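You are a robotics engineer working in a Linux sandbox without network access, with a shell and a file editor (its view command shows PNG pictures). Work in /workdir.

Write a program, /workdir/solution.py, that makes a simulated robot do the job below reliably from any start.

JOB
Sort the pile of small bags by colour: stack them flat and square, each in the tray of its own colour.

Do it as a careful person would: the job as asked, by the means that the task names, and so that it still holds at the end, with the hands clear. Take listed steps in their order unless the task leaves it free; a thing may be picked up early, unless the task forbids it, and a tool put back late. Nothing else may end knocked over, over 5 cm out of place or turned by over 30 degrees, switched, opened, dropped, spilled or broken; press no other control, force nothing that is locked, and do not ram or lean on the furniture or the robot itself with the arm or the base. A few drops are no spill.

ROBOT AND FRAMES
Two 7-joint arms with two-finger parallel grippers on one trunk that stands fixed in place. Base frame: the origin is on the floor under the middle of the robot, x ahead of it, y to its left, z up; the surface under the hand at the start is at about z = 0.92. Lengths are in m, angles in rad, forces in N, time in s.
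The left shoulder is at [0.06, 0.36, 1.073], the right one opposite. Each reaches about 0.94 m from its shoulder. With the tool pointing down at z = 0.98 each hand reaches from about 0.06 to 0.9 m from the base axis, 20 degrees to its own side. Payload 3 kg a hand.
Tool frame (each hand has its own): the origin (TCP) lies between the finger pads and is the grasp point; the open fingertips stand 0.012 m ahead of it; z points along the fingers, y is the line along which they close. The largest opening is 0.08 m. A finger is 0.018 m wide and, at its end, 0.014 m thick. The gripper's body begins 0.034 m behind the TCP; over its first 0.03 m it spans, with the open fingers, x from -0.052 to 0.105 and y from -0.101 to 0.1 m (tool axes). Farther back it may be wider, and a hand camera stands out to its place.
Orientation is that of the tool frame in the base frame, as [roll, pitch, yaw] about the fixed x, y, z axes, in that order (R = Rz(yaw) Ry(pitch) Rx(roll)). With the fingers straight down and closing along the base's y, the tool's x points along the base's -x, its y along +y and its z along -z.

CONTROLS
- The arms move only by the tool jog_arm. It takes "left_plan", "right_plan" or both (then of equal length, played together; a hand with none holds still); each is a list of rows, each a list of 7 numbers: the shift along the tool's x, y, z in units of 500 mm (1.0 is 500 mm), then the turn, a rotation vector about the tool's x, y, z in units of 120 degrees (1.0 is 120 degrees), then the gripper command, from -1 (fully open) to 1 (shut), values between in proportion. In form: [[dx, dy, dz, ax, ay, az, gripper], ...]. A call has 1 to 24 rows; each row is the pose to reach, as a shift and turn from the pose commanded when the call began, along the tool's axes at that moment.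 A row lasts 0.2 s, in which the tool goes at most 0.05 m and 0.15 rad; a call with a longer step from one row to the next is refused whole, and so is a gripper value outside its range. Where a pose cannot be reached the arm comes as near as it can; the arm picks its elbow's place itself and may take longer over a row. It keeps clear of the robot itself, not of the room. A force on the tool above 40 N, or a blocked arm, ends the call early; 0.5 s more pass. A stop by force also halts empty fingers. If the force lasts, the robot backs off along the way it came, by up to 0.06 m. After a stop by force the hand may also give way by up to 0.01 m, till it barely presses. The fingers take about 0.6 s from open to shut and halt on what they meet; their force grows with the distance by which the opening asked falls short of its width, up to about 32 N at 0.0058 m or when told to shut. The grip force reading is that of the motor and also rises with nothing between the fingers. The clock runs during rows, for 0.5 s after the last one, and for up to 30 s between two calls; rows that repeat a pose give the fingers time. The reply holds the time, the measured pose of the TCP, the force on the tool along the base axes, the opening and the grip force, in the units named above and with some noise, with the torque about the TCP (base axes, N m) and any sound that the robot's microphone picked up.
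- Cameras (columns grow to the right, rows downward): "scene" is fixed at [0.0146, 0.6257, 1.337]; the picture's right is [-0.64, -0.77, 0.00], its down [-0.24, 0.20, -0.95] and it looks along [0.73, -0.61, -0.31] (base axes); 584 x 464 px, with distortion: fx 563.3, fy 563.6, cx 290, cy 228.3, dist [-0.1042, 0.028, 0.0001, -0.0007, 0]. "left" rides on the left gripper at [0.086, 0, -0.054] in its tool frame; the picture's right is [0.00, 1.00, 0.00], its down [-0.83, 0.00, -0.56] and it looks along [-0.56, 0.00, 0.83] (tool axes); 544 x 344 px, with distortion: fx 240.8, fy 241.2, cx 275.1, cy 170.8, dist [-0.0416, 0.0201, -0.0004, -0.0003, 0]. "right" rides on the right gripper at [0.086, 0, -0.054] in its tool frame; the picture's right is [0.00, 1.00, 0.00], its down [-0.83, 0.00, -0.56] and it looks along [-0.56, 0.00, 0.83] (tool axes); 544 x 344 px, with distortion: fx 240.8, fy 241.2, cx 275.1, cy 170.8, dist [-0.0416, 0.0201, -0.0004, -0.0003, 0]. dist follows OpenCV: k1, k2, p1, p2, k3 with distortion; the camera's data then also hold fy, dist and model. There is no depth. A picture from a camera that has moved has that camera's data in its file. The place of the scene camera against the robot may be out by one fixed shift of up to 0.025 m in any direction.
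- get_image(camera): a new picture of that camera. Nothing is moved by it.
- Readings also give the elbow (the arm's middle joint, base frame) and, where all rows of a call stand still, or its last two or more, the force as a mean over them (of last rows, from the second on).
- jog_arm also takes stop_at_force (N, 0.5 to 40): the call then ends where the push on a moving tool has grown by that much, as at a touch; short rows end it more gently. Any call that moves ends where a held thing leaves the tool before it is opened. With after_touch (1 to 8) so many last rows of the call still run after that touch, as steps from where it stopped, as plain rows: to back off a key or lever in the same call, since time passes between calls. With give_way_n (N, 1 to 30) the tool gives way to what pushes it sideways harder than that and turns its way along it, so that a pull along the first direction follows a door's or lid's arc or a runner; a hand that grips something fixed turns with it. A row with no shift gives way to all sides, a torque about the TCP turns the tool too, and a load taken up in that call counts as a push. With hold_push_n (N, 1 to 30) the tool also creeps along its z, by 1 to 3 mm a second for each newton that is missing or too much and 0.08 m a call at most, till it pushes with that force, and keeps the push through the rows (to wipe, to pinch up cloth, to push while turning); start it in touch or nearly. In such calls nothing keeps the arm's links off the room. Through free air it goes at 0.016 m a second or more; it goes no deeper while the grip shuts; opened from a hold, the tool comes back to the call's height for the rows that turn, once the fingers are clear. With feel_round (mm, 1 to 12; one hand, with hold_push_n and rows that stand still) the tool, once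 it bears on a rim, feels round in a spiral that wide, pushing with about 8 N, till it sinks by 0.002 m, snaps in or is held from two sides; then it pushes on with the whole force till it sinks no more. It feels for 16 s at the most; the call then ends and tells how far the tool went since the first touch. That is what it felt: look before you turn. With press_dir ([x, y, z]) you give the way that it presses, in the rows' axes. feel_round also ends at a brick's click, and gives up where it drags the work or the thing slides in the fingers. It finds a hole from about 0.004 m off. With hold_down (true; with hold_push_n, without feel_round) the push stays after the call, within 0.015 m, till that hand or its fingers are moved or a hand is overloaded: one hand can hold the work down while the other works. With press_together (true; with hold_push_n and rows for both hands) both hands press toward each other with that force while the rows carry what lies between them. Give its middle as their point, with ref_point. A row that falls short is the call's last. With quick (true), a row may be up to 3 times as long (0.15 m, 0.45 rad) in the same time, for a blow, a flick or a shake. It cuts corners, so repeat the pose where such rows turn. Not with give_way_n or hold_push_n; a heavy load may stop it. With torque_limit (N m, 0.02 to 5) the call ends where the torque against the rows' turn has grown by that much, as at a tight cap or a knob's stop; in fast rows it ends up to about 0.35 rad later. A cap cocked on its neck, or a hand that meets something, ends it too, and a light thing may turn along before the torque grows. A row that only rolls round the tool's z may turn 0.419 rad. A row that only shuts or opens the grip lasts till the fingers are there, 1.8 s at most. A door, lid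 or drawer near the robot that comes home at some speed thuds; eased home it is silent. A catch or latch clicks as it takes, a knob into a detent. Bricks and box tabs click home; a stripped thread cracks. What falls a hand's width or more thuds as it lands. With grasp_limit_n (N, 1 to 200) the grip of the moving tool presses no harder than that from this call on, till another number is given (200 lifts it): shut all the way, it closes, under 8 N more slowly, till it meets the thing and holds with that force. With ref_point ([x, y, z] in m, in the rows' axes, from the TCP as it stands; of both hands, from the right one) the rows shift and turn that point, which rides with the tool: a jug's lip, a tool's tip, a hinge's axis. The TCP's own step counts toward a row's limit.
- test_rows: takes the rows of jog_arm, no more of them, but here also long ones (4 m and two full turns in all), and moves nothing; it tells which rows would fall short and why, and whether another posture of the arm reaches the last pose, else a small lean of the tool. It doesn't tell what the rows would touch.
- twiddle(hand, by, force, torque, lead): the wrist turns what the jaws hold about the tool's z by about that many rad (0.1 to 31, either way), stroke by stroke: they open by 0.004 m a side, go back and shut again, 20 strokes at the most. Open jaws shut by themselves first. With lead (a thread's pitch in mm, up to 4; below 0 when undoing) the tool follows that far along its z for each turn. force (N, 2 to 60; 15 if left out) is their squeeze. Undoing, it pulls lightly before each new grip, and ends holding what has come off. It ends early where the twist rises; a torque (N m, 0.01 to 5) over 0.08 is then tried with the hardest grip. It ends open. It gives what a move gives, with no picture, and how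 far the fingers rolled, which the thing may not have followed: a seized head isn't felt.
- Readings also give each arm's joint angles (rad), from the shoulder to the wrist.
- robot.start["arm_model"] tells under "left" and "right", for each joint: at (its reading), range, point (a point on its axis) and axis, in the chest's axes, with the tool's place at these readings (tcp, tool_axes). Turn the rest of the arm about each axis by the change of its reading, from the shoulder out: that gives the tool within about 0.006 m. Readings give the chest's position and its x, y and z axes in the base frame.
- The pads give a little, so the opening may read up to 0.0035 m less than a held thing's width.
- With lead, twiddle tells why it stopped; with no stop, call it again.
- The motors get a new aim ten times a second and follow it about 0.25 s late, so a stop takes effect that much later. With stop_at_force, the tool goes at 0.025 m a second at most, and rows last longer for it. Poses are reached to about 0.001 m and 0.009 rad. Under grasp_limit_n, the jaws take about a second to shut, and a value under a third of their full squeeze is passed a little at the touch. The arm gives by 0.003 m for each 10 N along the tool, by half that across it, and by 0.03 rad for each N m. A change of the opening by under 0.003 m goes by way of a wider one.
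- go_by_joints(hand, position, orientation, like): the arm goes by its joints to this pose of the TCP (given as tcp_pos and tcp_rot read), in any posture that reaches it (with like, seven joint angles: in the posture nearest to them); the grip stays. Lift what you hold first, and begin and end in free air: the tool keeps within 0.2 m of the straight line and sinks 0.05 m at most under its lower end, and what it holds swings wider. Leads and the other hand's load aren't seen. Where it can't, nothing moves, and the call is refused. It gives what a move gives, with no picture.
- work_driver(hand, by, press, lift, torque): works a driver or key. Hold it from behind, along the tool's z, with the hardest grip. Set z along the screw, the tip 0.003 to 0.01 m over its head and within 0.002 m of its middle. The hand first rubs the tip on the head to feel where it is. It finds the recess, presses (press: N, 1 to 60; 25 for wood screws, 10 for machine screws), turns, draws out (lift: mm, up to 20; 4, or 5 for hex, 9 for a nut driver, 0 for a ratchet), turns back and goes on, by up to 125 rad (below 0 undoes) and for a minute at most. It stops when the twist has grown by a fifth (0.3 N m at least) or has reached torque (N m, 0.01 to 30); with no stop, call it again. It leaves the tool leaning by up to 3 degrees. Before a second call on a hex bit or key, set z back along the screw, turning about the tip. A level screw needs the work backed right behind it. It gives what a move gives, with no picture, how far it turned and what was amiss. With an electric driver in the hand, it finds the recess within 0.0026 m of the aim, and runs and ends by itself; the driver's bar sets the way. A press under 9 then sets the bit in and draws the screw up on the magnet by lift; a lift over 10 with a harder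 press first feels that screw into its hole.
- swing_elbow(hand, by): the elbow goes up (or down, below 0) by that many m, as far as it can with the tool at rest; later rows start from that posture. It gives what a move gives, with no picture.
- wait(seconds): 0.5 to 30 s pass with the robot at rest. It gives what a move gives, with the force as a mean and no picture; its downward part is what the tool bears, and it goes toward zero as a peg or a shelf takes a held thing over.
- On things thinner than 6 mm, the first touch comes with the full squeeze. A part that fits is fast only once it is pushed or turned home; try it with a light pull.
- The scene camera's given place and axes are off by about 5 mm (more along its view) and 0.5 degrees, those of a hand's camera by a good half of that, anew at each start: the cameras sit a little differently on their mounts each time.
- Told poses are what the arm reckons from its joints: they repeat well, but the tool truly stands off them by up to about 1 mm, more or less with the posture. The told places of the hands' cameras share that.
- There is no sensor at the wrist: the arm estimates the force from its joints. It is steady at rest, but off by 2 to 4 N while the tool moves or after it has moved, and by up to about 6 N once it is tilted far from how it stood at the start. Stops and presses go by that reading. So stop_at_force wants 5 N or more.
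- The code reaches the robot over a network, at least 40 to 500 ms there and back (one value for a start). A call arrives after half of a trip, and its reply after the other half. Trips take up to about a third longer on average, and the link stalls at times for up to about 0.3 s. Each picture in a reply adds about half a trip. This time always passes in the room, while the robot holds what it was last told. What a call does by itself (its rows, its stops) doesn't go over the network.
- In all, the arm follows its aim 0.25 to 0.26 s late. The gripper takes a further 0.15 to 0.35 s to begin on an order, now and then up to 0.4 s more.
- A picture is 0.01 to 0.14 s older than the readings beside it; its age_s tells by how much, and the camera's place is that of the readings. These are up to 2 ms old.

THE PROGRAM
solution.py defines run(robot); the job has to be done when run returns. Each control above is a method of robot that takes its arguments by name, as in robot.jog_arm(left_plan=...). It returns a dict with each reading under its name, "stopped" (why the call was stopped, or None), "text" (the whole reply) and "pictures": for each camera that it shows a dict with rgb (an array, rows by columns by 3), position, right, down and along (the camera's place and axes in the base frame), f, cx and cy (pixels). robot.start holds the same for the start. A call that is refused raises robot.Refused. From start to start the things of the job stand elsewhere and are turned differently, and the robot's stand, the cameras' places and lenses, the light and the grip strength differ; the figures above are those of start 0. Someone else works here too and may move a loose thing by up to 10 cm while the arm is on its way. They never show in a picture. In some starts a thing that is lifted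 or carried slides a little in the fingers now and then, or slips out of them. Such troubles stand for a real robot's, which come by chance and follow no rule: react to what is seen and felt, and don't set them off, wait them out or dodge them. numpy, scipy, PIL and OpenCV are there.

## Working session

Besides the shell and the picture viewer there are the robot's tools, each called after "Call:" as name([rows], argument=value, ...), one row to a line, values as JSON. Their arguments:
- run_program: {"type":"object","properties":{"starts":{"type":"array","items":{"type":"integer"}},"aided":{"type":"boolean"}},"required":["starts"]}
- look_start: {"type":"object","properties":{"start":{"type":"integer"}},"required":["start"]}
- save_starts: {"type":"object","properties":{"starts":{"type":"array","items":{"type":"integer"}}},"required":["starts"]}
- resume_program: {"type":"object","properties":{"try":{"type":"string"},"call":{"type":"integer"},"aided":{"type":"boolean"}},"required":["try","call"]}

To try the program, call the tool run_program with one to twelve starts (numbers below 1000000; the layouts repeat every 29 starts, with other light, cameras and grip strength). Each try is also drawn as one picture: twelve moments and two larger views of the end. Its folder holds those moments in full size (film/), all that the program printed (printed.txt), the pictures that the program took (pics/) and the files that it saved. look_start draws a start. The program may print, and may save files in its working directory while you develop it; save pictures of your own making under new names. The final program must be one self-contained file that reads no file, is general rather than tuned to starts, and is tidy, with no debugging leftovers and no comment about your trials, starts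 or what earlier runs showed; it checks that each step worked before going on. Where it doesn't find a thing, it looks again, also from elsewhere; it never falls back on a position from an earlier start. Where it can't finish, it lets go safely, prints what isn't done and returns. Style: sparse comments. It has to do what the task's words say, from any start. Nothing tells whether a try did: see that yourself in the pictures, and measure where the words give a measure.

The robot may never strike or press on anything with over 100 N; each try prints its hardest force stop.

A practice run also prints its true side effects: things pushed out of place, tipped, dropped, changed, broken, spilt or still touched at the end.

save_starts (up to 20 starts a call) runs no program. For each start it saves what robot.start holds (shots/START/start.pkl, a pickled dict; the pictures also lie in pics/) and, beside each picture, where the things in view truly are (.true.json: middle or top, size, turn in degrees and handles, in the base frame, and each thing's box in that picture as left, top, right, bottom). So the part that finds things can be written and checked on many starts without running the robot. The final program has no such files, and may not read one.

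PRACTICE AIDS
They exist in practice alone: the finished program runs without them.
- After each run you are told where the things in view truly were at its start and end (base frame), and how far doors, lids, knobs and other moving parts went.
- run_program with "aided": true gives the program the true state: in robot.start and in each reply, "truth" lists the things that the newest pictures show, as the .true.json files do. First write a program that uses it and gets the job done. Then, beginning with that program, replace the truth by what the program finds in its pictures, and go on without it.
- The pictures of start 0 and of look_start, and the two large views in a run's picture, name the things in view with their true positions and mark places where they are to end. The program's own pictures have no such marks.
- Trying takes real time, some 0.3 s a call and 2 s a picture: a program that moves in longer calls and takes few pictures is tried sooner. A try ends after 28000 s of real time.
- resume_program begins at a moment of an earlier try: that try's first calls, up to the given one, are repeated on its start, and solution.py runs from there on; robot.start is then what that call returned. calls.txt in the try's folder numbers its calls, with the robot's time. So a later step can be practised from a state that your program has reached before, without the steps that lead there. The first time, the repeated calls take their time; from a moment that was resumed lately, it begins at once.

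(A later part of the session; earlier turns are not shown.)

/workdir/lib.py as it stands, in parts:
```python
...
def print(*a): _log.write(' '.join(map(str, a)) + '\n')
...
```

View /workdir/v/chk223.png

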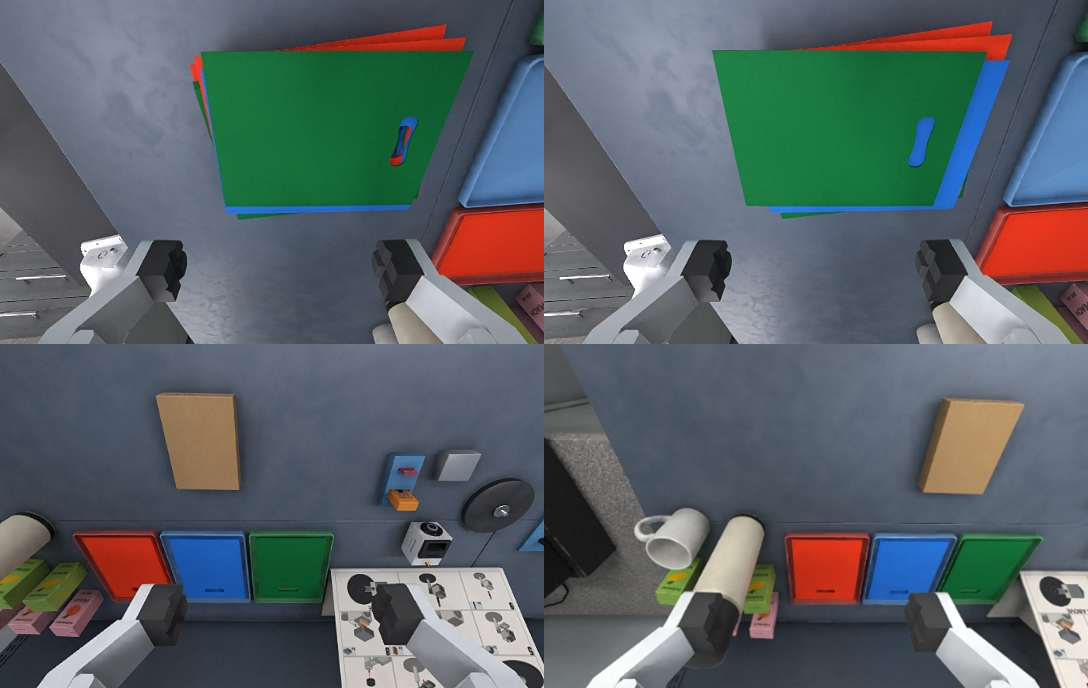

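View /workdir/runs/027_start223/pics/064_left.png

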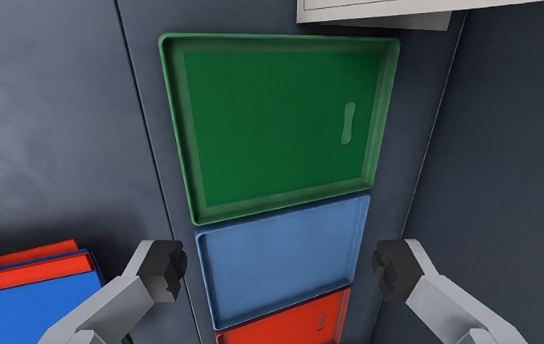

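Call:
run_program(starts=[237,239,242,246,250,255], aided=false)

```text
start 237: the program ran to its end; ended at 435 s after 181 calls; force stops 0; side effects: none; picture: runs/028_start237/film.png
truly, at the start (base frame, m): small blue bag middle [0.555, 0.01, 0.957], its own corners [[0.422, 0.005, 0.957], [0.512, -0.115, 0.956], [0.672, 0.003, 0.956], [0.583, 0.124, 0.956]], 100% lying open; small blue bag middle [0.562, -0.001, 0.959], its own corners [[0.429, 0.003, 0.959], [0.51, -0.123, 0.958], [0.679, -0.015, 0.958], [0.598, 0.111, 0.958]], 100% lying open; small blue bag middle [0.563, 0.002, 0.967], its own corners [[0.431, 0.004, 0.967], [0.514, -0.121, 0.966], [0.68, -0.01, 0.966], [0.597, 0.114, 0.966]], 100% lying open; small red bag middle [0.552, 0.011, 0.953], its own corners [[0.42, -0.003, 0.952], [0.517, -0.117, 0.952], [0.669, 0.013, 0.952], [0.572, 0.127, 0.952]], 100% lying open; small red bag middle [0.557, 0.011, 0.961], its own corners [[0.425, 0.006, 0.961], [0.514, -0.114, 0.96], [0.675, 0.004, 0.96], [0.586, 0.125, 0.96]], 100% lying open; small red bag middle [0.555, 0.012, 0.965], its own corners [[0.423, 0.008, 0.964], [0.511, -0.113, 0.965], [0.673, 0.005, 0.964], [0.584, 0.126, 0.964]], 100% lying open; small red bag middle [0.562, 0.0, 0.971], its own corners [[0.429, 0.005, 0.971], [0.509, -0.122, 0.971], [0.678, -0.016, 0.97], [0.598, 0.111, 0.97]], 100% lying open; small green bag middle [0.559, 0.001, 0.955], its own corners [[0.427, -0.013, 0.954], [0.525, -0.127, 0.954], [0.676, 0.004, 0.954], [0.578, 0.117, 0.954]], 100% lying open; small green bag middle [0.563, 0.001, 0.963], its own corners [[0.432, -0.014, 0.963], [0.53, -0.127, 0.962], [0.681, 0.004, 0.962], [0.582, 0.117, 0.962]], 100% lying open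; small green bag middle [0.559, 0.011, 0.969], its own corners [[0.426, 0.015, 0.969], [0.507, -0.111, 0.969], [0.676, -0.003, 0.968], [0.595, 0.123, 0.968]], 100% lying open; blue tray middle [0.827, 0.026, 0.928], turned -90.0 degrees; red tray middle [0.827, -0.161, 0.928], turned -90.0 degrees; green tray middle [0.827, 0.213, 0.928], turned -90.0 degrees; flask cup middle [0.7, -0.33, 1.152], turned -70.0 degrees; vacuum flask middle [0.7, -0.33, 1.046], turned -70.0 degrees; flat brown box middle [0.552, 0.001, 0.935], turned -54.0 degrees
truly, at the end (base frame, m): small blue bag middle [0.84, 0.024, 0.931], its own corners [[0.731, 0.099, 0.931], [0.731, -0.051, 0.931], [0.931, -0.05, 0.931], [0.931, 0.099, 0.931]], 100% lying open; small blue bag middle [0.841, 0.025, 0.929], its own corners [[0.732, 0.101, 0.929], [0.73, -0.049, 0.929], [0.93, -0.051, 0.929], [0.932, 0.099, 0.929]], 100% lying open; small blue bag middle [0.836, 0.026, 0.927], its own corners [[0.726, 0.101, 0.927], [0.726, -0.049, 0.927], [0.926, -0.049, 0.927], [0.926, 0.101, 0.927]], 100% lying open; small blue bag middle [0.837, 0.027, 0.925], its own corners [[0.727, 0.101, 0.925], [0.728, -0.049, 0.925], [0.928, -0.047, 0.925], [0.927, 0.102, 0.925]], 100% lying open; small red bag middle [0.834, -0.162, 0.931], its own corners [[0.724, -0.088, 0.931], [0.725, -0.238, 0.931], [0.925, -0.236, 0.931], [0.924, -0.086, 0.931]], 100% lying open; small red bag middle [0.835, -0.161, 0.929], its own corners [[0.727, -0.085, 0.929], [0.725, -0.235, 0.929], [0.925, -0.236, 0.929], [0.927, -0.086, 0.929]], 100% lying open; small red bag middle [0.837, -0.16, 0.927], its own corners [[0.727, -0.086, 0.927], [0.728, -0.236, 0.927], [0.928, -0.235, 0.927], [0.927, -0.085, 0.927]], 100% lying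 open; small red bag middle [0.836, -0.161, 0.925], its own corners [[0.726, -0.087, 0.925], [0.727, -0.237, 0.925], [0.927, -0.235, 0.925], [0.926, -0.085, 0.925]], 100% lying open; small green bag middle [0.835, 0.213, 0.929], its own corners [[0.726, 0.289, 0.929], [0.725, 0.139, 0.929], [0.925, 0.138, 0.929], [0.926, 0.288, 0.929]], 100% lying open; small green bag middle [0.838, 0.212, 0.927], its own corners [[0.729, 0.289, 0.927], [0.727, 0.139, 0.927], [0.927, 0.136, 0.927], [0.929, 0.286, 0.927]], 100% lying open; small green bag middle [0.836, 0.213, 0.925], its own corners [[0.727, 0.288, 0.925], [0.727, 0.138, 0.925], [0.927, 0.138, 0.925], [0.927, 0.288, 0.925]], 100% lying open; blue tray middle [0.827, 0.026, 0.928], turned -90.0 degrees; red tray middle [0.827, -0.161, 0.928], turned -90.0 degrees; green tray middle [0.827, 0.213, 0.928], turned -90.0 degrees; flask cup middle [0.7, -0.33, 1.152], turned -70.0 degrees; red memory card middle [0.564, 0.405, 0.944], turned -90.0 degrees

start 239: the program ran to its end; ended at 469 s after 196 calls; force stops 0; side effects: none; picture: runs/028_start239/film.png
truly, at the start (base frame, m): small blue bag middle [0.558, 0.245, 0.951], its own corners [[0.449, 0.321, 0.95], [0.448, 0.171, 0.95], [0.648, 0.169, 0.95], [0.649, 0.319, 0.95]], 100% lying open; small blue bag middle [0.557, 0.255, 0.957], its own corners [[0.45, 0.332, 0.957], [0.446, 0.183, 0.956], [0.646, 0.177, 0.956], [0.65, 0.327, 0.956]], 100% lying open; small blue bag middle [0.556, 0.242, 0.959], its own corners [[0.454, 0.327, 0.959], [0.44, 0.177, 0.958], [0.639, 0.159, 0.958], [0.653, 0.308, 0.958]], 100% lying open; small blue bag middle [0.559, 0.243, 0.967], its own corners [[0.455, 0.326, 0.967], [0.444, 0.177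, 0.966], [0.643, 0.162, 0.966], [0.655, 0.311, 0.966]], 100% lying open; small red bag middle [0.556, 0.258, 0.953], its own corners [[0.443, 0.328, 0.952], [0.45, 0.178, 0.952], [0.649, 0.187, 0.952], [0.642, 0.337, 0.952]], 100% lying open; small red bag middle [0.56, 0.254, 0.961], its own corners [[0.452, 0.332, 0.961], [0.448, 0.182, 0.96], [0.648, 0.177, 0.96], [0.652, 0.327, 0.96]], 100% lying open; small red bag middle [0.559, 0.256, 0.965], its own corners [[0.452, 0.335, 0.964], [0.447, 0.185, 0.965], [0.647, 0.178, 0.964], [0.652, 0.328, 0.964]], 100% lying open; small red bag middle [0.556, 0.243, 0.971], its own corners [[0.455, 0.328, 0.971], [0.44, 0.179, 0.971], [0.639, 0.159, 0.97], [0.654, 0.308, 0.97]], 100% lying open; small green bag middle [0.555, 0.246, 0.955], its own corners [[0.442, 0.315, 0.954], [0.449, 0.165, 0.954], [0.649, 0.175, 0.954], [0.642, 0.325, 0.954]], 100% lying open; small green bag middle [0.558, 0.243, 0.963], its own corners [[0.445, 0.311, 0.963], [0.453, 0.162, 0.962], [0.653, 0.173, 0.962], [0.644, 0.323, 0.962]], 100% lying open; small green bag middle [0.561, 0.253, 0.969], its own corners [[0.459, 0.338, 0.969], [0.445, 0.189, 0.969], [0.644, 0.17, 0.968], [0.658, 0.319, 0.968]], 100% lying open; blue tray middle [0.827, 0.126, 0.928], turned -90.0 degrees; red tray middle [0.841, -0.07, 0.928], turned -88.0 degrees; green tray middle [0.827, 0.313, 0.928], turned -90.0 degrees; flask cup middle [0.7, -0.23, 1.152], turned -70.0 degrees; vacuum flask middle [0.7, -0.23, 1.046], turned -70.0 degrees
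truly, at the end (base frame, m): small blue bag middle [0.835, 0.127, 0.931], its own corners [[0.726, 0.202, 0.931], [0.726, 0.053, 0.931], [0.926, 0.052, 0.931], [0.925, 0.202, 0.931]], 100% lying open; small blue bag middle [0.835, 0.127, 0.929], its own corners [[0.726, 0.202, 0.929], [0.726, 0.052, 0.929], [0.926, 0.052, 0.929], [0.926, 0.202, 0.929]], 100% lying open; small blue bag middle [0.837, 0.125, 0.927], its own corners [[0.727, 0.2, 0.927], [0.728, 0.05, 0.927], [0.928, 0.051, 0.927], [0.927, 0.201, 0.927]], 100% lying open; small blue bag middle [0.837, 0.125, 0.925], its own corners [[0.73, 0.203, 0.925], [0.725, 0.053, 0.925], [0.925, 0.047, 0.925], [0.929, 0.197, 0.925]], 100% lying open; small red bag middle [0.85, -0.07, 0.931], its own corners [[0.738, 0.0, 0.931], [0.745, -0.15, 0.931], [0.944, -0.141, 0.931], [0.937, 0.009, 0.931]], 100% lying open; small red bag middle [0.851, -0.07, 0.929], its own corners [[0.739, 0.001, 0.929], [0.744, -0.149, 0.929], [0.944, -0.142, 0.929], [0.939, 0.008, 0.929]], 100% lying open; small red bag middle [0.851, -0.07, 0.927], its own corners [[0.739, 0.001, 0.927], [0.745, -0.149, 0.927], [0.945, -0.141, 0.927], [0.939, 0.009, 0.927]], 100% lying open; small green bag middle [0.835, 0.314, 0.929], its own corners [[0.727, 0.39, 0.929], [0.725, 0.24, 0.929], [0.925, 0.238, 0.929], [0.927, 0.388, 0.929]], 100% lying open; small green bag middle [0.836, 0.313, 0.927], its own corners [[0.727, 0.389, 0.927], [0.727, 0.239, 0.927], [0.927, 0.238, 0.927], [0.927, 0.388, 0.927]], 100% lying open; small green bag middle [0.836, 0.314, 0.925], its own corners [[0.727, 0.389, 0.925], [0.727, 0.239, 0.925], [0.927, 0.239, 0.925], [0.927, 0.389, 0.925]], 100% lying open; blue tray middle [0.827, 0.126, 0.928], turned -90.0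 degrees; red tray middle [0.841, -0.07, 0.928], turned -88.0 degrees; green tray middle [0.827, 0.313, 0.928], turned -90.0 degrees; red memory card middle [0.564, 0.505, 0.944], turned -90.0 degrees; orange battery middle [0.614, 0.505, 0.952], turned -90.0 degrees; blue parts block middle [0.59, 0.505, 0.93], turned -90.0 degrees

start 242: the program ran to its end; ended at 417 s after 178 calls; force stops 0; side effects: none; picture: runs/028_start242/film.png
truly, at the start (base frame, m): small blue bag middle [0.56, -0.038, 0.951], its own corners [[0.473, 0.062, 0.95], [0.435, -0.083, 0.95], [0.629, -0.133, 0.95], [0.667, 0.012, 0.95]], 100% lying open; small blue bag middle [0.562, -0.028, 0.957], its own corners [[0.477, 0.074, 0.957], [0.436, -0.071, 0.956], [0.629, -0.125, 0.956], [0.669, 0.02, 0.956]], 100% lying open; small blue bag middle [0.558, -0.04, 0.959], its own corners [[0.479, 0.067, 0.959], [0.43, -0.075, 0.958], [0.618, -0.141, 0.958], [0.668, 0.001, 0.958]], 100% lying open; small blue bag middle [0.561, -0.04, 0.967], its own corners [[0.48, 0.066, 0.967], [0.433, -0.076, 0.966], [0.623, -0.139, 0.966], [0.67, 0.003, 0.966]], 100% lying open; small red bag middle [0.561, -0.025, 0.953], its own corners [[0.469, 0.071, 0.952], [0.439, -0.076, 0.952], [0.635, -0.116, 0.952], [0.665, 0.031, 0.952]], 100% lying open; small red bag middle [0.564, -0.029, 0.961], its own corners [[0.479, 0.072, 0.961], [0.438, -0.072, 0.96], [0.631, -0.126, 0.96], [0.671, 0.018, 0.96]], 100% lying open; small red bag middle [0.564, -0.027, 0.965], its own corners [[0.479, 0.075, 0.964], [0.438, -0.069, 0.965], [0.63, -0.124, 0.964], [0.671, 0.02, 0.964]], 100% lying open; small red bag middle [0.558, -0.04, 0.971], its own corners [[0.481, 0.068, 0.971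], [0.429, -0.073, 0.971], [0.617, -0.141, 0.97], [0.669, 0.0, 0.97]], 100% lying open; small green bag middle [0.558, -0.036, 0.955], its own corners [[0.465, 0.059, 0.954], [0.436, -0.089, 0.954], [0.632, -0.128, 0.954], [0.661, 0.02, 0.954]], 100% lying open; small green bag middle [0.56, -0.04, 0.963], its own corners [[0.467, 0.054, 0.963], [0.438, -0.093, 0.962], [0.635, -0.131, 0.962], [0.663, 0.016, 0.962]], 100% lying open; small green bag middle [0.565, -0.03, 0.969], its own corners [[0.487, 0.077, 0.969], [0.437, -0.065, 0.969], [0.626, -0.131, 0.968], [0.676, 0.01, 0.968]], 100% lying open; blue tray middle [0.827, -0.074, 0.928], turned -90.0 degrees; red tray middle [0.827, -0.261, 0.928], turned -90.0 degrees; green tray middle [0.827, 0.113, 0.928], turned -90.0 degrees; flask cup middle [0.7, -0.43, 1.152], turned -70.0 degrees; vacuum flask middle [0.7, -0.43, 1.046], turned -70.0 degrees
truly, at the end (base frame, m): small blue bag middle [0.834, -0.076, 0.931], its own corners [[0.725, -0.001, 0.931], [0.725, -0.151, 0.931], [0.925, -0.15, 0.931], [0.925, -0.001, 0.931]], 100% lying open; small blue bag middle [0.834, -0.075, 0.929], its own corners [[0.724, -0.001, 0.929], [0.725, -0.151, 0.929], [0.925, -0.15, 0.929], [0.924, 0.0, 0.929]], 100% lying open; small blue bag middle [0.834, -0.074, 0.927], its own corners [[0.725, 0.002, 0.927], [0.725, -0.148, 0.927], [0.925, -0.149, 0.927], [0.925, 0.001, 0.927]], 100% lying open; small blue bag middle [0.835, -0.072, 0.925], its own corners [[0.725, 0.002, 0.925], [0.726, -0.148, 0.925], [0.926, -0.147, 0.925], [0.925, 0.003, 0.925]], 100% lying open; small red bag middle [0.836, -0.261, 0.931], its own corners [[0.726, -0.186, 0.931], [0.726, -0.336, 0.931], [0.926, -0.336, 0.931], [0.926, -0.186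, 0.931]], 100% lying open; small red bag middle [0.835, -0.261, 0.929], its own corners [[0.726, -0.185, 0.929], [0.725, -0.335, 0.929], [0.925, -0.337, 0.929], [0.926, -0.187, 0.929]], 100% lying open; small red bag middle [0.836, -0.26, 0.927], its own corners [[0.726, -0.185, 0.927], [0.726, -0.335, 0.927], [0.926, -0.335, 0.927], [0.926, -0.185, 0.927]], 100% lying open; small red bag middle [0.837, -0.261, 0.925], its own corners [[0.727, -0.186, 0.925], [0.727, -0.336, 0.925], [0.927, -0.336, 0.925], [0.927, -0.186, 0.925]], 100% lying open; small green bag middle [0.836, 0.114, 0.929], its own corners [[0.728, 0.191, 0.929], [0.725, 0.041, 0.929], [0.925, 0.037, 0.929], [0.928, 0.187, 0.929]], 100% lying open; small green bag middle [0.836, 0.112, 0.927], its own corners [[0.727, 0.188, 0.927], [0.726, 0.038, 0.927], [0.926, 0.036, 0.927], [0.927, 0.186, 0.927]], 100% lying open; small green bag middle [0.834, 0.114, 0.925], its own corners [[0.725, 0.189, 0.925], [0.724, 0.039, 0.925], [0.924, 0.038, 0.925], [0.925, 0.188, 0.925]], 100% lying open; blue tray middle [0.827, -0.074, 0.928], turned -90.0 degrees; red tray middle [0.827, -0.261, 0.928], turned -90.0 degrees; green tray middle [0.827, 0.113, 0.928], turned -90.0 degrees; flask cup middle [0.7, -0.43, 1.152], turned -70.0 degrees; grey lid middle [0.56, 0.395, 0.931], turned -90.0 degrees
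truly, parts that move: stationery drawer slides from 0 (shut) to 250 (open) mm: 0 at the start, 0 to 0 on the way, 0 at the end

start 246: the program ran to its end; ended at 498 s after 194 calls; force stops 0; side effects: none; picture: runs/028_start246/film.png
truly, at the start (base frame, m): small blue bag middle [0.578, 0.276, 0.951], its own corners [[0.484, 0.369, 0.95], [0.457, 0.221, 0.95], [0.654, 0.186, 0.95], [0.681, 0.333, 0.95]], 100% lying open; small blue bag middle [0.579, 0.286, 0.957], its own corners [[0.486, 0.38, 0.957], [0.457, 0.233, 0.956], [0.653, 0.194, 0.956], [0.682, 0.342, 0.956]], 100% lying open; small blue bag middle [0.576, 0.273, 0.959], its own corners [[0.489, 0.374, 0.959], [0.451, 0.229, 0.958], [0.644, 0.177, 0.958], [0.683, 0.322, 0.958]], 100% lying open; small blue bag middle [0.579, 0.274, 0.967], its own corners [[0.49, 0.373, 0.967], [0.454, 0.228, 0.966], [0.648, 0.179, 0.966], [0.685, 0.325, 0.966]], 100% lying open; small red bag middle [0.578, 0.289, 0.953], its own corners [[0.478, 0.377, 0.952], [0.46, 0.228, 0.952], [0.659, 0.203, 0.952], [0.677, 0.352, 0.952]], 100% lying open; small red bag middle [0.581, 0.284, 0.961], its own corners [[0.489, 0.379, 0.961], [0.459, 0.232, 0.96], [0.656, 0.193, 0.96], [0.685, 0.34, 0.96]], 100% lying open; small red bag middle [0.581, 0.287, 0.965], its own corners [[0.489, 0.382, 0.964], [0.459, 0.235, 0.965], [0.655, 0.195, 0.964], [0.685, 0.342, 0.964]], 100% lying open; small red bag middle [0.576, 0.274, 0.971], its own corners [[0.491, 0.375, 0.971], [0.451, 0.231, 0.971], [0.643, 0.177, 0.97], [0.683, 0.322, 0.97]], 100% lying open; small green bag middle [0.575, 0.277, 0.955], its own corners [[0.476, 0.365, 0.954], [0.458, 0.216, 0.954], [0.656, 0.192, 0.954], [0.674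, 0.341, 0.954]], 100% lying open; small green bag middle [0.578, 0.274, 0.963], its own corners [[0.478, 0.36, 0.963], [0.461, 0.211, 0.962], [0.66, 0.189, 0.962], [0.677, 0.338, 0.962]], 100% lying open; small green bag middle [0.583, 0.283, 0.969], its own corners [[0.496, 0.384, 0.969], [0.458, 0.239, 0.969], [0.651, 0.188, 0.968], [0.69, 0.332, 0.968]], 100% lying open; blue tray middle [0.827, 0.126, 0.928], turned -90.0 degrees; red tray middle [0.838, -0.068, 0.928], turned -90.0 degrees; green tray middle [0.827, 0.313, 0.928], turned -90.0 degrees; flask cup middle [0.7, -0.23, 1.152], turned -70.0 degrees; vacuum flask middle [0.7, -0.23, 1.046], turned -70.0 degrees
truly, at the end (base frame, m): small blue bag middle [0.835, 0.127, 0.931], its own corners [[0.726, 0.202, 0.931], [0.726, 0.052, 0.931], [0.926, 0.052, 0.931], [0.926, 0.202, 0.931]], 100% lying open; small blue bag middle [0.836, 0.126, 0.929], its own corners [[0.727, 0.202, 0.929], [0.726, 0.052, 0.929], [0.926, 0.05, 0.929], [0.927, 0.2, 0.929]], 100% lying open; small blue bag middle [0.836, 0.127, 0.927], its own corners [[0.726, 0.202, 0.927], [0.726, 0.052, 0.927], [0.926, 0.052, 0.927], [0.926, 0.202, 0.927]], 100% lying open; small blue bag middle [0.837, 0.126, 0.925], its own corners [[0.727, 0.201, 0.925], [0.727, 0.051, 0.925], [0.927, 0.051, 0.925], [0.927, 0.201, 0.925]], 100% lying open; small red bag middle [0.849, -0.07, 0.931], its own corners [[0.74, 0.005, 0.931], [0.74, -0.145, 0.931], [0.94, -0.144, 0.931], [0.94, 0.006, 0.931]], 100% lying open; small red bag middle [0.847, -0.069, 0.929], its own corners [[0.737, 0.005, 0.929], [0.738, -0.145, 0.929], [0.938, -0.143, 0.929], [0.937, 0.007, 0.929]], 100% lying open; small red bag middle [0.849, -0.069, 0.927], its own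 corners [[0.739, 0.006, 0.927], [0.739, -0.144, 0.927], [0.939, -0.144, 0.927], [0.939, 0.006, 0.927]], 100% lying open; small green bag middle [0.836, 0.313, 0.929], its own corners [[0.726, 0.387, 0.929], [0.726, 0.237, 0.929], [0.926, 0.238, 0.929], [0.926, 0.388, 0.929]], 100% lying open; small green bag middle [0.837, 0.313, 0.927], its own corners [[0.726, 0.388, 0.927], [0.728, 0.238, 0.927], [0.928, 0.239, 0.927], [0.926, 0.389, 0.927]], 100% lying open; small green bag middle [0.836, 0.313, 0.925], its own corners [[0.727, 0.388, 0.925], [0.726, 0.238, 0.925], [0.926, 0.237, 0.925], [0.927, 0.387, 0.925]], 100% lying open; blue tray middle [0.827, 0.126, 0.928], turned -90.0 degrees; red tray middle [0.838, -0.068, 0.928], turned -90.0 degrees; green tray middle [0.827, 0.313, 0.928], turned -90.0 degrees; red memory card middle [0.564, 0.505, 0.944], turned -90.0 degrees; orange battery middle [0.614, 0.505, 0.952], turned -90.0 degrees; blue parts block middle [0.59, 0.505, 0.93], turned -90.0 degrees
truly, parts that move: stationery drawer slides from 0 (shut) to 250 (open) mm: 0 at the start, 0 to 0 on the way, 0 at the end

start 250: the program ran to its end; ended at 357 s after 144 calls; force stops 0; side effects: none; picture: runs/028_start250/film.png
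truly, at the start (base frame, m): small blue bag middle [0.548, 0.22, 0.951], its own corners [[0.468, 0.326, 0.95], [0.421, 0.183, 0.95], [0.611, 0.12, 0.95], [0.658, 0.263, 0.95]], 100% lying open; small blue bag middle [0.55, 0.23, 0.957], its own corners [[0.472, 0.336, 0.957], [0.422, 0.195, 0.956], [0.611, 0.129, 0.956], [0.66, 0.271, 0.956]], 100% lying open; small blue bag middle [0.545, 0.218, 0.959], its own corners [[0.474, 0.33, 0.959], [0.415, 0.191, 0.958], [0.6, 0.114, 0.958], [0.658, 0.252, 0.958]], 100% lying open; small blue bag middle [0.548, 0.218, 0.967], its own corners [[0.475, 0.329, 0.967], [0.419, 0.19, 0.966], [0.604, 0.115, 0.966], [0.66, 0.254, 0.966]], 100% lying open; small red bag middle [0.55, 0.233, 0.953], its own corners [[0.463, 0.334, 0.952], [0.425, 0.189, 0.952], [0.618, 0.137, 0.952], [0.657, 0.282, 0.952]], 100% lying open; small red bag middle [0.552, 0.228, 0.961], its own corners [[0.474, 0.335, 0.961], [0.424, 0.193, 0.96], [0.613, 0.128, 0.96], [0.663, 0.269, 0.96]], 100% lying open; small red bag middle [0.552, 0.231, 0.965], its own corners [[0.474, 0.338, 0.964], [0.424, 0.196, 0.965], [0.613, 0.13, 0.964], [0.663, 0.271, 0.964]], 100% lying open; small red bag middle [0.546, 0.219, 0.971], its own corners [[0.475, 0.331, 0.971], [0.415, 0.193, 0.971], [0.599, 0.114, 0.97], [0.659, 0.251, 0.97]], 100% lying open; small green bag middle [0.546, 0.222, 0.955], its own corners [[0.459, 0.322, 0.954], [0.421, 0.177, 0.954], [0.614, 0.126, 0.954], [0.652, 0.271, 0.954]], 100% lying open; small green bag middle [0.548, 0.218, 0.963], its own corners [[0.46, 0.318, 0.963], [0.423, 0.173, 0.962], [0.617, 0.123, 0.962], [0.654, 0.268, 0.962]], 100% lying open; small green bag middle [0.554, 0.227, 0.969], its own corners [[0.482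, 0.339, 0.969], [0.424, 0.201, 0.969], [0.608, 0.123, 0.968], [0.666, 0.261, 0.968]], 100% lying open; blue tray middle [0.827, 0.126, 0.928], turned -90.0 degrees; red tray middle [0.828, -0.074, 0.928], turned -91.0 degrees; green tray middle [0.827, 0.313, 0.928], turned -90.0 degrees; flask cup middle [0.7, -0.23, 1.152], turned -70.0 degrees; vacuum flask middle [0.7, -0.23, 1.046], turned -70.0 degrees
truly, at the end (base frame, m): small blue bag middle [0.552, 0.219, 0.951], its own corners [[0.471, 0.324, 0.951], [0.424, 0.181, 0.951], [0.615, 0.12, 0.949], [0.661, 0.262, 0.95]], 100% lying open; small blue bag middle [0.554, 0.228, 0.957], its own corners [[0.475, 0.335, 0.957], [0.426, 0.193, 0.957], [0.615, 0.128, 0.955], [0.664, 0.27, 0.956]], 100% lying open; small blue bag middle [0.65, 0.149, 0.949], its own corners [[0.545, 0.23, 0.96], [0.537, 0.08, 0.954], [0.735, 0.07, 0.933], [0.743, 0.22, 0.938]], 100% lying open; small blue bag middle [0.834, 0.128, 0.925], its own corners [[0.725, 0.204, 0.925], [0.725, 0.054, 0.925], [0.925, 0.053, 0.925], [0.925, 0.203, 0.925]], 100% lying open; small red bag middle [0.553, 0.232, 0.953], its own corners [[0.466, 0.332, 0.953], [0.428, 0.187, 0.953], [0.622, 0.137, 0.951], [0.66, 0.282, 0.952]], 100% lying open; small red bag middle [0.836, -0.074, 0.929], its own corners [[0.726, 0.001, 0.929], [0.726, -0.149, 0.929], [0.926, -0.149, 0.929], [0.926, 0.001, 0.929]], 100% lying open; small red bag middle [0.838, -0.074, 0.925], its own corners [[0.73, 0.003, 0.925], [0.727, -0.147, 0.925], [0.927, -0.15, 0.925], [0.93, -0.001, 0.925]], 100% lying open; small green bag middle [0.549, 0.22, 0.955], its own corners [[0.462, 0.32, 0.955], [0.424, 0.175, 0.955], [0.618, 0.125, 0.952], [0.656, 0.271, 0.954]], 100%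 lying open; small green bag middle [0.835, 0.312, 0.927], its own corners [[0.724, 0.385, 0.927], [0.727, 0.235, 0.927], [0.927, 0.239, 0.927], [0.924, 0.389, 0.927]], 100% lying open; small green bag middle [0.835, 0.312, 0.925], its own corners [[0.726, 0.388, 0.925], [0.725, 0.238, 0.925], [0.925, 0.236, 0.925], [0.926, 0.386, 0.925]], 100% lying open; blue tray middle [0.827, 0.126, 0.928], turned -90.0 degrees; red tray middle [0.828, -0.074, 0.928], turned -91.0 degrees; green tray middle [0.827, 0.313, 0.928], turned -90.0 degrees; flat brown box middle [0.541, 0.227, 0.935], turned -109.0 degrees; red memory card middle [0.564, 0.505, 0.944], turned -90.0 degrees; flask cup middle [0.7, -0.23, 1.152], turned -70.0 degrees
truly, parts that move: stationery drawer slides from 0 (shut) to 250 (open) mm: 0 at the start, 0 to 0 on the way, 0 at the end
Not done: the pile is not sorted, as an arm was stopped on its way

start 255: the program ran to its end; ended at 484 s after 188 calls; force stops 0; side effects: none; picture: runs/028_start255/film.png
truly, at the start (base frame, m): small blue bag middle [0.551, 0.177, 0.957], its own corners [[0.418, 0.176, 0.957], [0.505, 0.053, 0.956], [0.668, 0.168, 0.956], [0.582, 0.291, 0.956]], 100% lying open; small blue bag middle [0.558, 0.167, 0.959], its own corners [[0.425, 0.173, 0.959], [0.503, 0.046, 0.958], [0.674, 0.15, 0.958], [0.596, 0.278, 0.958]], 100% lying open; small blue bag middle [0.559, 0.169, 0.967], its own corners [[0.426, 0.174, 0.967], [0.507, 0.047, 0.966], [0.676, 0.154, 0.966], [0.595, 0.281, 0.966]], 100% lying open; small red bag middle [0.548, 0.179, 0.953], its own corners [[0.416, 0.168, 0.952], [0.511, 0.052, 0.952], [0.665, 0.178, 0.952], [0.57, 0.294, 0.952]], 100% lying open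; small red bag middle [0.551, 0.18, 0.965], its own corners [[0.419, 0.179, 0.964], [0.504, 0.056, 0.965], [0.668, 0.17, 0.964], [0.583, 0.293, 0.964]], 100% lying open; small red bag middle [0.557, 0.167, 0.971], its own corners [[0.425, 0.175, 0.971], [0.502, 0.047, 0.971], [0.674, 0.149, 0.97], [0.597, 0.278, 0.97]], 100% lying open; small green bag middle [0.555, 0.169, 0.955], its own corners [[0.422, 0.157, 0.954], [0.518, 0.041, 0.954], [0.672, 0.169, 0.954], [0.577, 0.284, 0.954]], 100% lying open; small green bag middle [0.559, 0.168, 0.963], its own corners [[0.427, 0.156, 0.963], [0.523, 0.041, 0.962], [0.677, 0.169, 0.962], [0.58, 0.284, 0.962]], 100% lying open; small green bag middle [0.555, 0.179, 0.969], its own corners [[0.423, 0.186, 0.969], [0.501, 0.058, 0.969], [0.671, 0.162, 0.968], [0.593, 0.29, 0.968]], 100% lying open; blue tray middle [0.827, 0.126, 0.928], turned -90.0 degrees; red tray middle [0.827, -0.061, 0.928], turned -90.0 degrees; green tray middle [0.827, 0.313, 0.928], turned -90.0 degrees; flask cup middle [0.7, -0.23, 1.152], turned -70.0 degrees; vacuum flask middle [0.7, -0.23, 1.046], turned -70.0 degrees; orange battery middle [0.614, 0.505, 0.952], turned -90.0 degrees; red memory card middle [0.564, 0.505, 0.944], turned -90.0 degrees
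truly, at the end (base frame, m): small blue bag middle [0.839, 0.13, 0.931], its own corners [[0.729, 0.205, 0.931], [0.729, 0.055, 0.931], [0.929, 0.055, 0.931], [0.929, 0.205, 0.931]], 100% lying open; small blue bag middle [0.837, 0.13, 0.929], its own corners [[0.726, 0.203, 0.929], [0.728, 0.053, 0.929], [0.928, 0.056, 0.929], [0.926, 0.206, 0.929]], 100% lying open; small blue bag middle [0.836, 0.129, 0.927], its own corners [[0.726, 0.203, 0.927], [0.727, 0.053, 0.927], [0.927, 0.054, 0.927], [0.926, 0.204, 0.927]], 100% lying open; small blue bag middle [0.837, 0.127, 0.925], its own corners [[0.728, 0.202, 0.925], [0.728, 0.052, 0.925], [0.928, 0.052, 0.925], [0.928, 0.202, 0.925]], 100% lying open; small red bag middle [0.837, -0.062, 0.931], its own corners [[0.727, 0.014, 0.931], [0.727, -0.136, 0.931], [0.927, -0.137, 0.931], [0.927, 0.013, 0.931]], 100% lying open; small red bag middle [0.835, -0.06, 0.929], its own corners [[0.726, 0.015, 0.929], [0.726, -0.135, 0.929], [0.926, -0.135, 0.929], [0.926, 0.015, 0.929]], 100% lying open; small red bag middle [0.836, -0.06, 0.927], its own corners [[0.727, 0.015, 0.927], [0.727, -0.135, 0.927], [0.927, -0.135, 0.927], [0.927, 0.015, 0.927]], 100% lying open; small red bag middle [0.835, -0.06, 0.925], its own corners [[0.725, 0.014, 0.925], [0.726, -0.135, 0.925], [0.926, -0.134, 0.925], [0.925, 0.016, 0.925]], 100% lying open; small green bag middle [0.837, 0.316, 0.929], its own corners [[0.726, 0.389, 0.929], [0.729, 0.239, 0.929], [0.929, 0.243, 0.929], [0.926, 0.392, 0.929]], 100% lying open; small green bag middle [0.836, 0.314, 0.927], its own corners [[0.727, 0.389, 0.927], [0.727, 0.239, 0.927], [0.927, 0.239, 0.927], [0.927, 0.389, 0.927]], 100% lying open; small green bag middle [0.837, 0.313, 0.925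], its own corners [[0.728, 0.389, 0.925], [0.727, 0.239, 0.925], [0.927, 0.238, 0.925], [0.928, 0.387, 0.925]], 100% lying open; blue tray middle [0.827, 0.126, 0.928], turned -90.0 degrees; red tray middle [0.827, -0.061, 0.928], turned -90.0 degrees; green tray middle [0.827, 0.313, 0.928], turned -90.0 degrees; red memory card middle [0.564, 0.505, 0.944], turned -90.0 degrees; orange battery middle [0.614, 0.505, 0.952], turned -90.0 degrees
```

```bash
cd /workdir; for d in runs/028_*; do echo "$d: printed=[$(cat $d/printed.txt)]"; done; sed -n 88,150p runs/028_start250/calls.txt | tr '\n' ';'; echo; ls runs/028_start250/pics | grep png | tr '\n' ' '
```

```text
runs/028_start237: printed=[]
runs/028_start239: printed=[]
runs/028_start242: printed=[]
runs/028_start246: printed=[]
runs/028_start250: printed=[Not done: the pile is not sorted, as an arm was stopped on its way]
runs/028_start255: printed=[]
88 236.0 s get_image;89 242.4 s jog_arm;90 245.1 s jog_arm;91 245.4 s get_image;92 249.7 s jog_arm;93 251.6 s jog_arm;94 253.4 s jog_arm;95 253.7 s get_image;96 256.0 s jog_arm;97 256.3 s get_image;98 263.6 s jog_arm;99 270.4 s jog_arm;100 270.7 s get_image;101 275.8 s jog_arm;102 276.8 s go_by_joints;103 277.1 s get_image;104 282.2 s jog_arm;105 286.2 s jog_arm;106 286.6 s get_image;107 291.5 s jog_arm;108 293.5 s jog_arm;109 295.2 s jog_arm;110 295.5 s get_image;111 298.5 s jog_arm;112 298.8 s get_image;113 303.1 s jog_arm;114 303.5 s get_image;115 311.3 s jog_arm;116 318.4 s jog_arm;117 318.7 s get_image;118 324.2 s jog_arm;119 327.9 s jog_arm;120 328.9 s jog_arm;121 330.9 s jog_arm;122 332.0 s jog_arm;123 333.0 s jog_arm;124 334.0 s jog_arm;125 335.1 s jog_arm;126 336.1 s jog_arm;127 337.2 s jog_arm;128 338.3 s jog_arm;129 339.4 s jog_arm;130 340.4 s jog_arm;131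 341.5 s jog_arm;132 342.5 s jog_arm;133 343.6 s jog_arm;134 344.6 s jog_arm;135 345.7 s jog_arm;136 347.9 s jog_arm;137 349.0 s jog_arm;138 350.0 s jog_arm;139 351.4 s jog_arm;140 352.5 s jog_arm;141 353.5 s jog_arm;142 354.9 s jog_arm;143 356.0 s jog_arm;144 357.0 s jog_arm;
000_left.png 000_right.png 000_scene.png 002_left.png 003_right.png 006_left.png 008_left.png 011_left.png 013_left.png 016_left.png 019_right.png 021_right.png 024_right.png 026_right.png 029_right.png 032_left.png 037_left.png 041_right.png 045_right.png 050_right.png 053_right.png 056_left.png 061_left.png 065_left.png 070_left.png 072_left.png 078_left.png 082_left.png 087_left.png 089_left.png 094_left.png 097_right.png 101_right.png 106_right.png 108_right.png 110_left.png 114_left.png 116_left.png 120_left.png 125_left.png 127_left.png 131_left.png 134_right.png 138_right.png 142_right.png 145_right.png 147_left.png 151_left.png 
```

View /workdir/runs/028_start250/film.png

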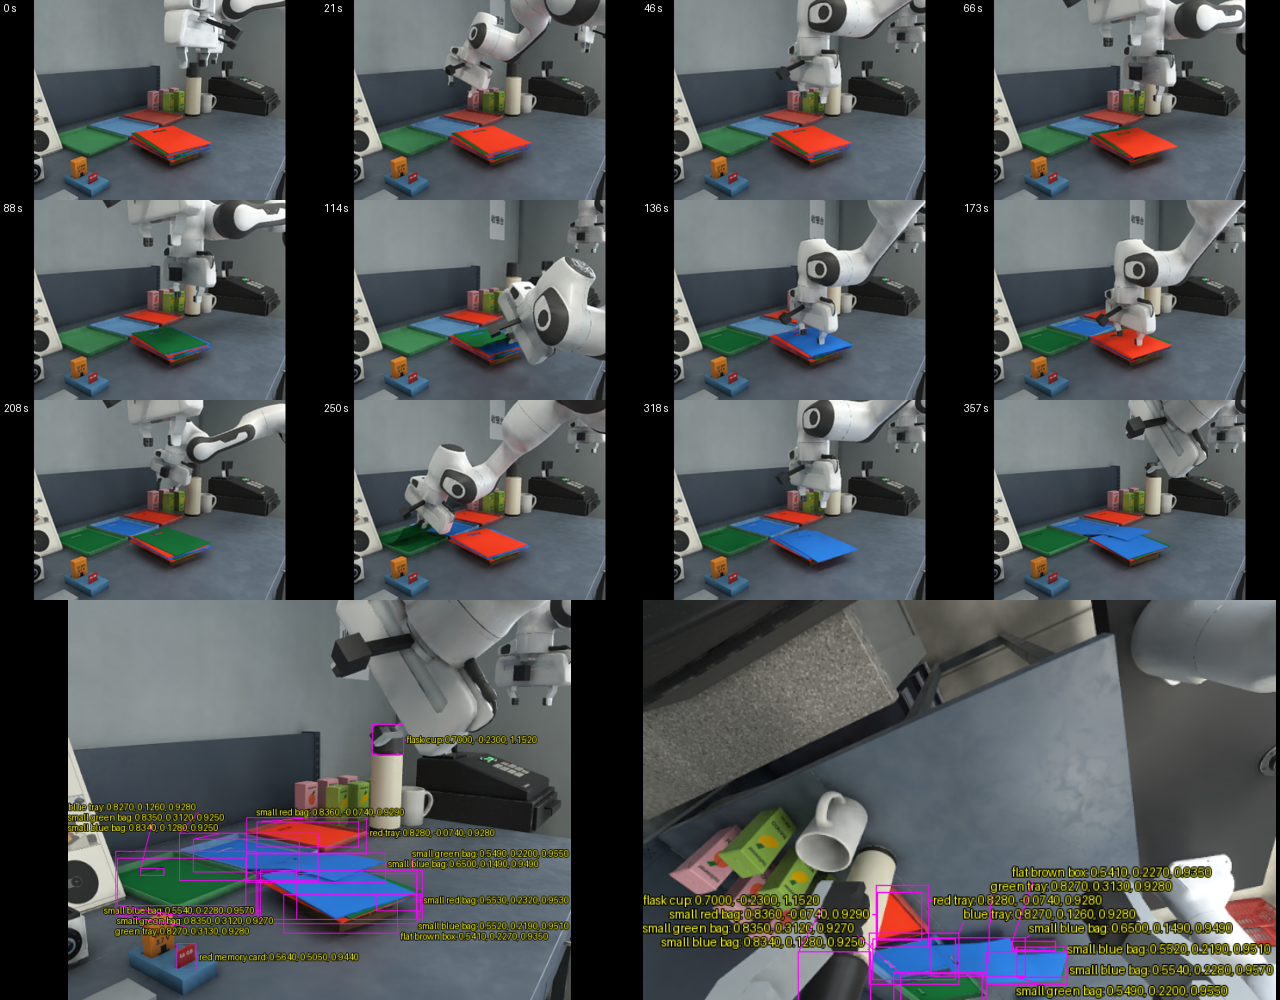

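```bash
cd /workdir && cat > solution.py <<'EOF'
def run(robot):
    print(robot.start['text'])
    print(sorted(robot.start.keys()))
EOF
cat kin.py | head -60; cat runs/028_start250/pics/151_left.json | head -c 1500
```

```text
import numpy as np, pickle, json
from scipy.spatial.transform import Rotation as Rot
from scipy.optimize import least_squares
class Kin:
    def __init__(s, start, side):
        m = start['arm_model'][side]
        s.q0 = np.array(m['at']); s.rng = np.array(m['range'])
        c = np.array(start['chest position'])
        s.pt = np.array(m['point']) + c; s.ax = np.array(m['axis']); s.ax /= np.linalg.norm(s.ax, axis=1)[:, None]
        s.p0 = np.array(m['tcp']) + c; s.R0 = np.array(m['tool_axes']).T
    def fk(s, q):
        R = np.eye(3); t = np.zeros(3); P = []; A = []
        for i in range(7):
            P.append(R @ s.pt[i] + t); A.append(R @ s.ax[i])
            a = s.ax[i]; d = q[i] - s.q0[i]
            K = np.array([[0, -a[2], a[1]], [a[2], 0, -a[0]], [-a[1], a[0], 0]])
            Q = np.eye(3) + np.sin(d) * K + (1 - np.cos(d)) * K @ K
            t = t + R @ (s.pt[i] - Q @ s.pt[i]); R = R @ Q
        return R @ s.p0 + t, R @ s.R0, np.array(P), np.array(A)
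    def ik(s, p, R, q, it=60, margin=0.03):
        q = np.array(q, float); lo, hi = s.rng[:, 0] + margin, s.rng[:, 1] - margin
        lo[3] = 0.55
        for _ in range(it):
            pp, RR, P, A = s.fk(q)
            e = np.r_[p - pp, 0.3 * Rot.from_matrix(R @ RR.T).as_rotvec()]
            if np.abs(e).max() < 2e-4: break
            J = np.r_[np.cross(A, pp - P).T, 0.3 * A.T]
            free = np.ones(7)
            for _ in range(2):
                Jf = J * free
                dq = Jf.T @ np.linalg.solve(Jf @ Jf.T + 1e-4 * np.eye(6), e)
                free = free * ~(((q <= lo) & (dq < 0)) | ((q >= hi) & (dq > 0)))
            q = np.clip(q + dq * min(1, 0.3 / np.abs(dq).max()), lo, hi)
        return q, np.linalg.norm(e)
def truth(s):
    T = {}
    for c in ['scene', 'left', 'right']:
        for t in json.load(open(f'/workdir/shots/{s}/pics/000_{c}.true.json'))['things']:
            T[(t['name'], tuple(t['centre']))] = t
    return list(T.values())
{"position": [0.5457, 0.3378, 1.1512], "right": [0.9167, -0.3995, -0.0033], "down": [-0.3287, -0.7589, 0.5623], "along": [-0.2271, -0.5144, -0.827], "f": 240.8, "cx": 275.1, "cy": 170.8, "fy": 241.2, "dist": [-0.0416, 0.0201, -0.0004, -0.0003, 0], "model": "radial", "age_s": 0.022}
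```

Call:
resume_program(try="028_start250", call=119)

```text
start 250: the program ran to its end; ended at 328 s after 0 calls; force stops 0; side effects: small blue is still touched; picture: runs/029_start250/film.png
truly, at the start (base frame, m): small blue bag middle [0.548, 0.22, 0.951], its own corners [[0.468, 0.326, 0.95], [0.421, 0.183, 0.95], [0.611, 0.12, 0.95], [0.658, 0.263, 0.95]], 100% lying open; small blue bag middle [0.55, 0.23, 0.957], its own corners [[0.472, 0.336, 0.957], [0.422, 0.195, 0.956], [0.611, 0.129, 0.956], [0.66, 0.271, 0.956]], 100% lying open; small blue bag middle [0.545, 0.218, 0.959], its own corners [[0.474, 0.33, 0.959], [0.415, 0.191, 0.958], [0.6, 0.114, 0.958], [0.658, 0.252, 0.958]], 100% lying open; small blue bag middle [0.548, 0.218, 0.967], its own corners [[0.475, 0.329, 0.967], [0.419, 0.19, 0.966], [0.604, 0.115, 0.966], [0.66, 0.254, 0.966]], 100% lying open; small red bag middle [0.55, 0.233, 0.953], its own corners [[0.463, 0.334, 0.952], [0.425, 0.189, 0.952], [0.618, 0.137, 0.952], [0.657, 0.282, 0.952]], 100% lying open; small red bag middle [0.552, 0.228, 0.961], its own corners [[0.474, 0.335, 0.961], [0.424, 0.193, 0.96], [0.613, 0.128, 0.96], [0.663, 0.269, 0.96]], 100% lying open; small red bag middle [0.552, 0.231, 0.965], its own corners [[0.474, 0.338, 0.964], [0.424, 0.196, 0.965], [0.613, 0.13, 0.964], [0.663, 0.271, 0.964]], 100% lying open; small red bag middle [0.546, 0.219, 0.971], its own corners [[0.475, 0.331, 0.971], [0.415, 0.193, 0.971], [0.599, 0.114, 0.97], [0.659, 0.251, 0.97]], 100% lying open; small green bag middle [0.546, 0.222, 0.955], its own corners [[0.459, 0.322, 0.954], [0.421, 0.177, 0.954], [0.614, 0.126, 0.954], [0.652, 0.271, 0.954]], 100% lying open; small green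 bag middle [0.548, 0.218, 0.963], its own corners [[0.46, 0.318, 0.963], [0.423, 0.173, 0.962], [0.617, 0.123, 0.962], [0.654, 0.268, 0.962]], 100% lying open; small green bag middle [0.554, 0.227, 0.969], its own corners [[0.482, 0.339, 0.969], [0.424, 0.201, 0.969], [0.608, 0.123, 0.968], [0.666, 0.261, 0.968]], 100% lying open; blue tray middle [0.827, 0.126, 0.928], turned -90.0 degrees; red tray middle [0.828, -0.074, 0.928], turned -91.0 degrees; green tray middle [0.827, 0.313, 0.928], turned -90.0 degrees; flask cup middle [0.7, -0.23, 1.152], turned -70.0 degrees; vacuum flask middle [0.7, -0.23, 1.046], turned -70.0 degrees
truly, at the end (base frame, m): small blue bag middle [0.552, 0.219, 0.951], its own corners [[0.471, 0.324, 0.951], [0.424, 0.181, 0.951], [0.615, 0.12, 0.95], [0.661, 0.262, 0.95]], 100% lying open; small blue bag middle [0.554, 0.229, 0.957], its own corners [[0.474, 0.335, 0.957], [0.426, 0.193, 0.957], [0.615, 0.128, 0.957], [0.664, 0.27, 0.956]], 100% lying open; small blue bag middle [0.707, 0.144, 1.073], its own corners [[0.674, 0.222, 1.175], [0.665, 0.073, 1.174], [0.722, 0.068, 0.986], [0.727, 0.218, 0.984]], 33% lying open; small blue bag middle [0.834, 0.128, 0.925], its own corners [[0.725, 0.204, 0.925], [0.725, 0.054, 0.925], [0.925, 0.053, 0.925], [0.925, 0.203, 0.925]], 100% lying open; small red bag middle [0.553, 0.232, 0.953], its own corners [[0.466, 0.332, 0.953], [0.428, 0.187, 0.953], [0.622, 0.137, 0.952], [0.66, 0.282, 0.952]], 100% lying open; small red bag middle [0.836, -0.074, 0.929], its own corners [[0.726, 0.001, 0.929], [0.726, -0.149, 0.929], [0.926, -0.149, 0.929], [0.926, 0.001, 0.929]], 100% lying open; small red bag middle [0.838, -0.074, 0.927], its own corners [[0.729, 0.002, 0.927], [0.729, -0.148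, 0.927], [0.929, -0.149, 0.927], [0.929, 0.001, 0.927]], 100% lying open; small red bag middle [0.838, -0.074, 0.925], its own corners [[0.73, 0.003, 0.925], [0.727, -0.147, 0.925], [0.927, -0.15, 0.925], [0.93, -0.001, 0.925]], 100% lying open; small green bag middle [0.549, 0.221, 0.955], its own corners [[0.462, 0.321, 0.955], [0.424, 0.175, 0.955], [0.618, 0.125, 0.954], [0.655, 0.271, 0.955]], 100% lying open; small green bag middle [0.835, 0.312, 0.927], its own corners [[0.724, 0.385, 0.927], [0.727, 0.235, 0.927], [0.927, 0.239, 0.927], [0.924, 0.389, 0.927]], 100% lying open; small green bag middle [0.835, 0.312, 0.925], its own corners [[0.726, 0.388, 0.925], [0.725, 0.238, 0.925], [0.925, 0.236, 0.925], [0.926, 0.386, 0.925]], 100% lying open; blue tray middle [0.827, 0.126, 0.928], turned -90.0 degrees; red tray middle [0.828, -0.074, 0.928], turned -91.0 degrees; green tray middle [0.827, 0.313, 0.928], turned -90.0 degrees; flat brown box middle [0.541, 0.227, 0.935], turned -109.0 degrees; flask cup middle [0.7, -0.23, 1.152], turned -70.0 degrees
truly, parts that move: stationery drawer slides from 0 (shut) to 250 (open) mm: 0 at the start, 0 to 0 on the way, 0 at the end
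time: 327.9
left_tcp_pos: [0.669, 0.1386, 1.1706]
left_tcp_rot: [2.265, 0.002, 1.505]
left_contact_force: [-0.1, 1.1, -0.8]
left_torque: [-0.07, 0.55, -0.19]
left_finger_gap: 0.0018
left_finger_force: 38.1
left_joint angles: [-1.894, -0.443, 2.053, 1.489, -2.862, -0.574, 1.721]
left_elbow: [0.1831, 0.2221, 1.3419]
left hand out of reach, approached as far as the arm can: row 9 (row 9: joint 5, 6 at its end (1 is at the shoulder); short by 0.043 m and 0.07 rad)
right_tcp_pos: [0.4201, -0.4499, 1.2502]
right_tcp_rot: [3.141, 0.003, -1.981]
right_contact_force: [1.4, -3.0, 1.9]
right_torque: [0.48, 0.17, 0.13]
right_finger_gap: 0.0796
right_finger_force: 0.1
right_joint angles: [0.588, -0.724, -0.553, 2.15, -0.354, 1.632, -1.03]
right_elbow: [-0.0458, -0.4829, 1.356]
left joints allow a turn about the tool's z of: [5.236, -0.349]
chest position: [-0.0, -0.0002, 1.073]
chest axes: [[1.0, -0.0001, 0.0], [0.0001, 1.0, 0.0], [0.0, 0.0, 1.0]]
['arm_model', 'chest axes', 'chest position', 'left hand out of reach, approached as far as the arm can', "left joints allow a turn about the tool's z of", 'left_contact_force', 'left_elbow', 'left_finger_force', 'left_finger_gap', 'left_joint angles', 'left_tcp_pos', 'left_tcp_rot', 'left_torque', 'pictures', 'right_contact_force', 'right_elbow', 'right_finger_force', 'right_finger_gap', 'right_joint angles', 'right_tcp_pos', 'right_tcp_rot', 'right_torque', 'stopped', 'text', 'time']
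```

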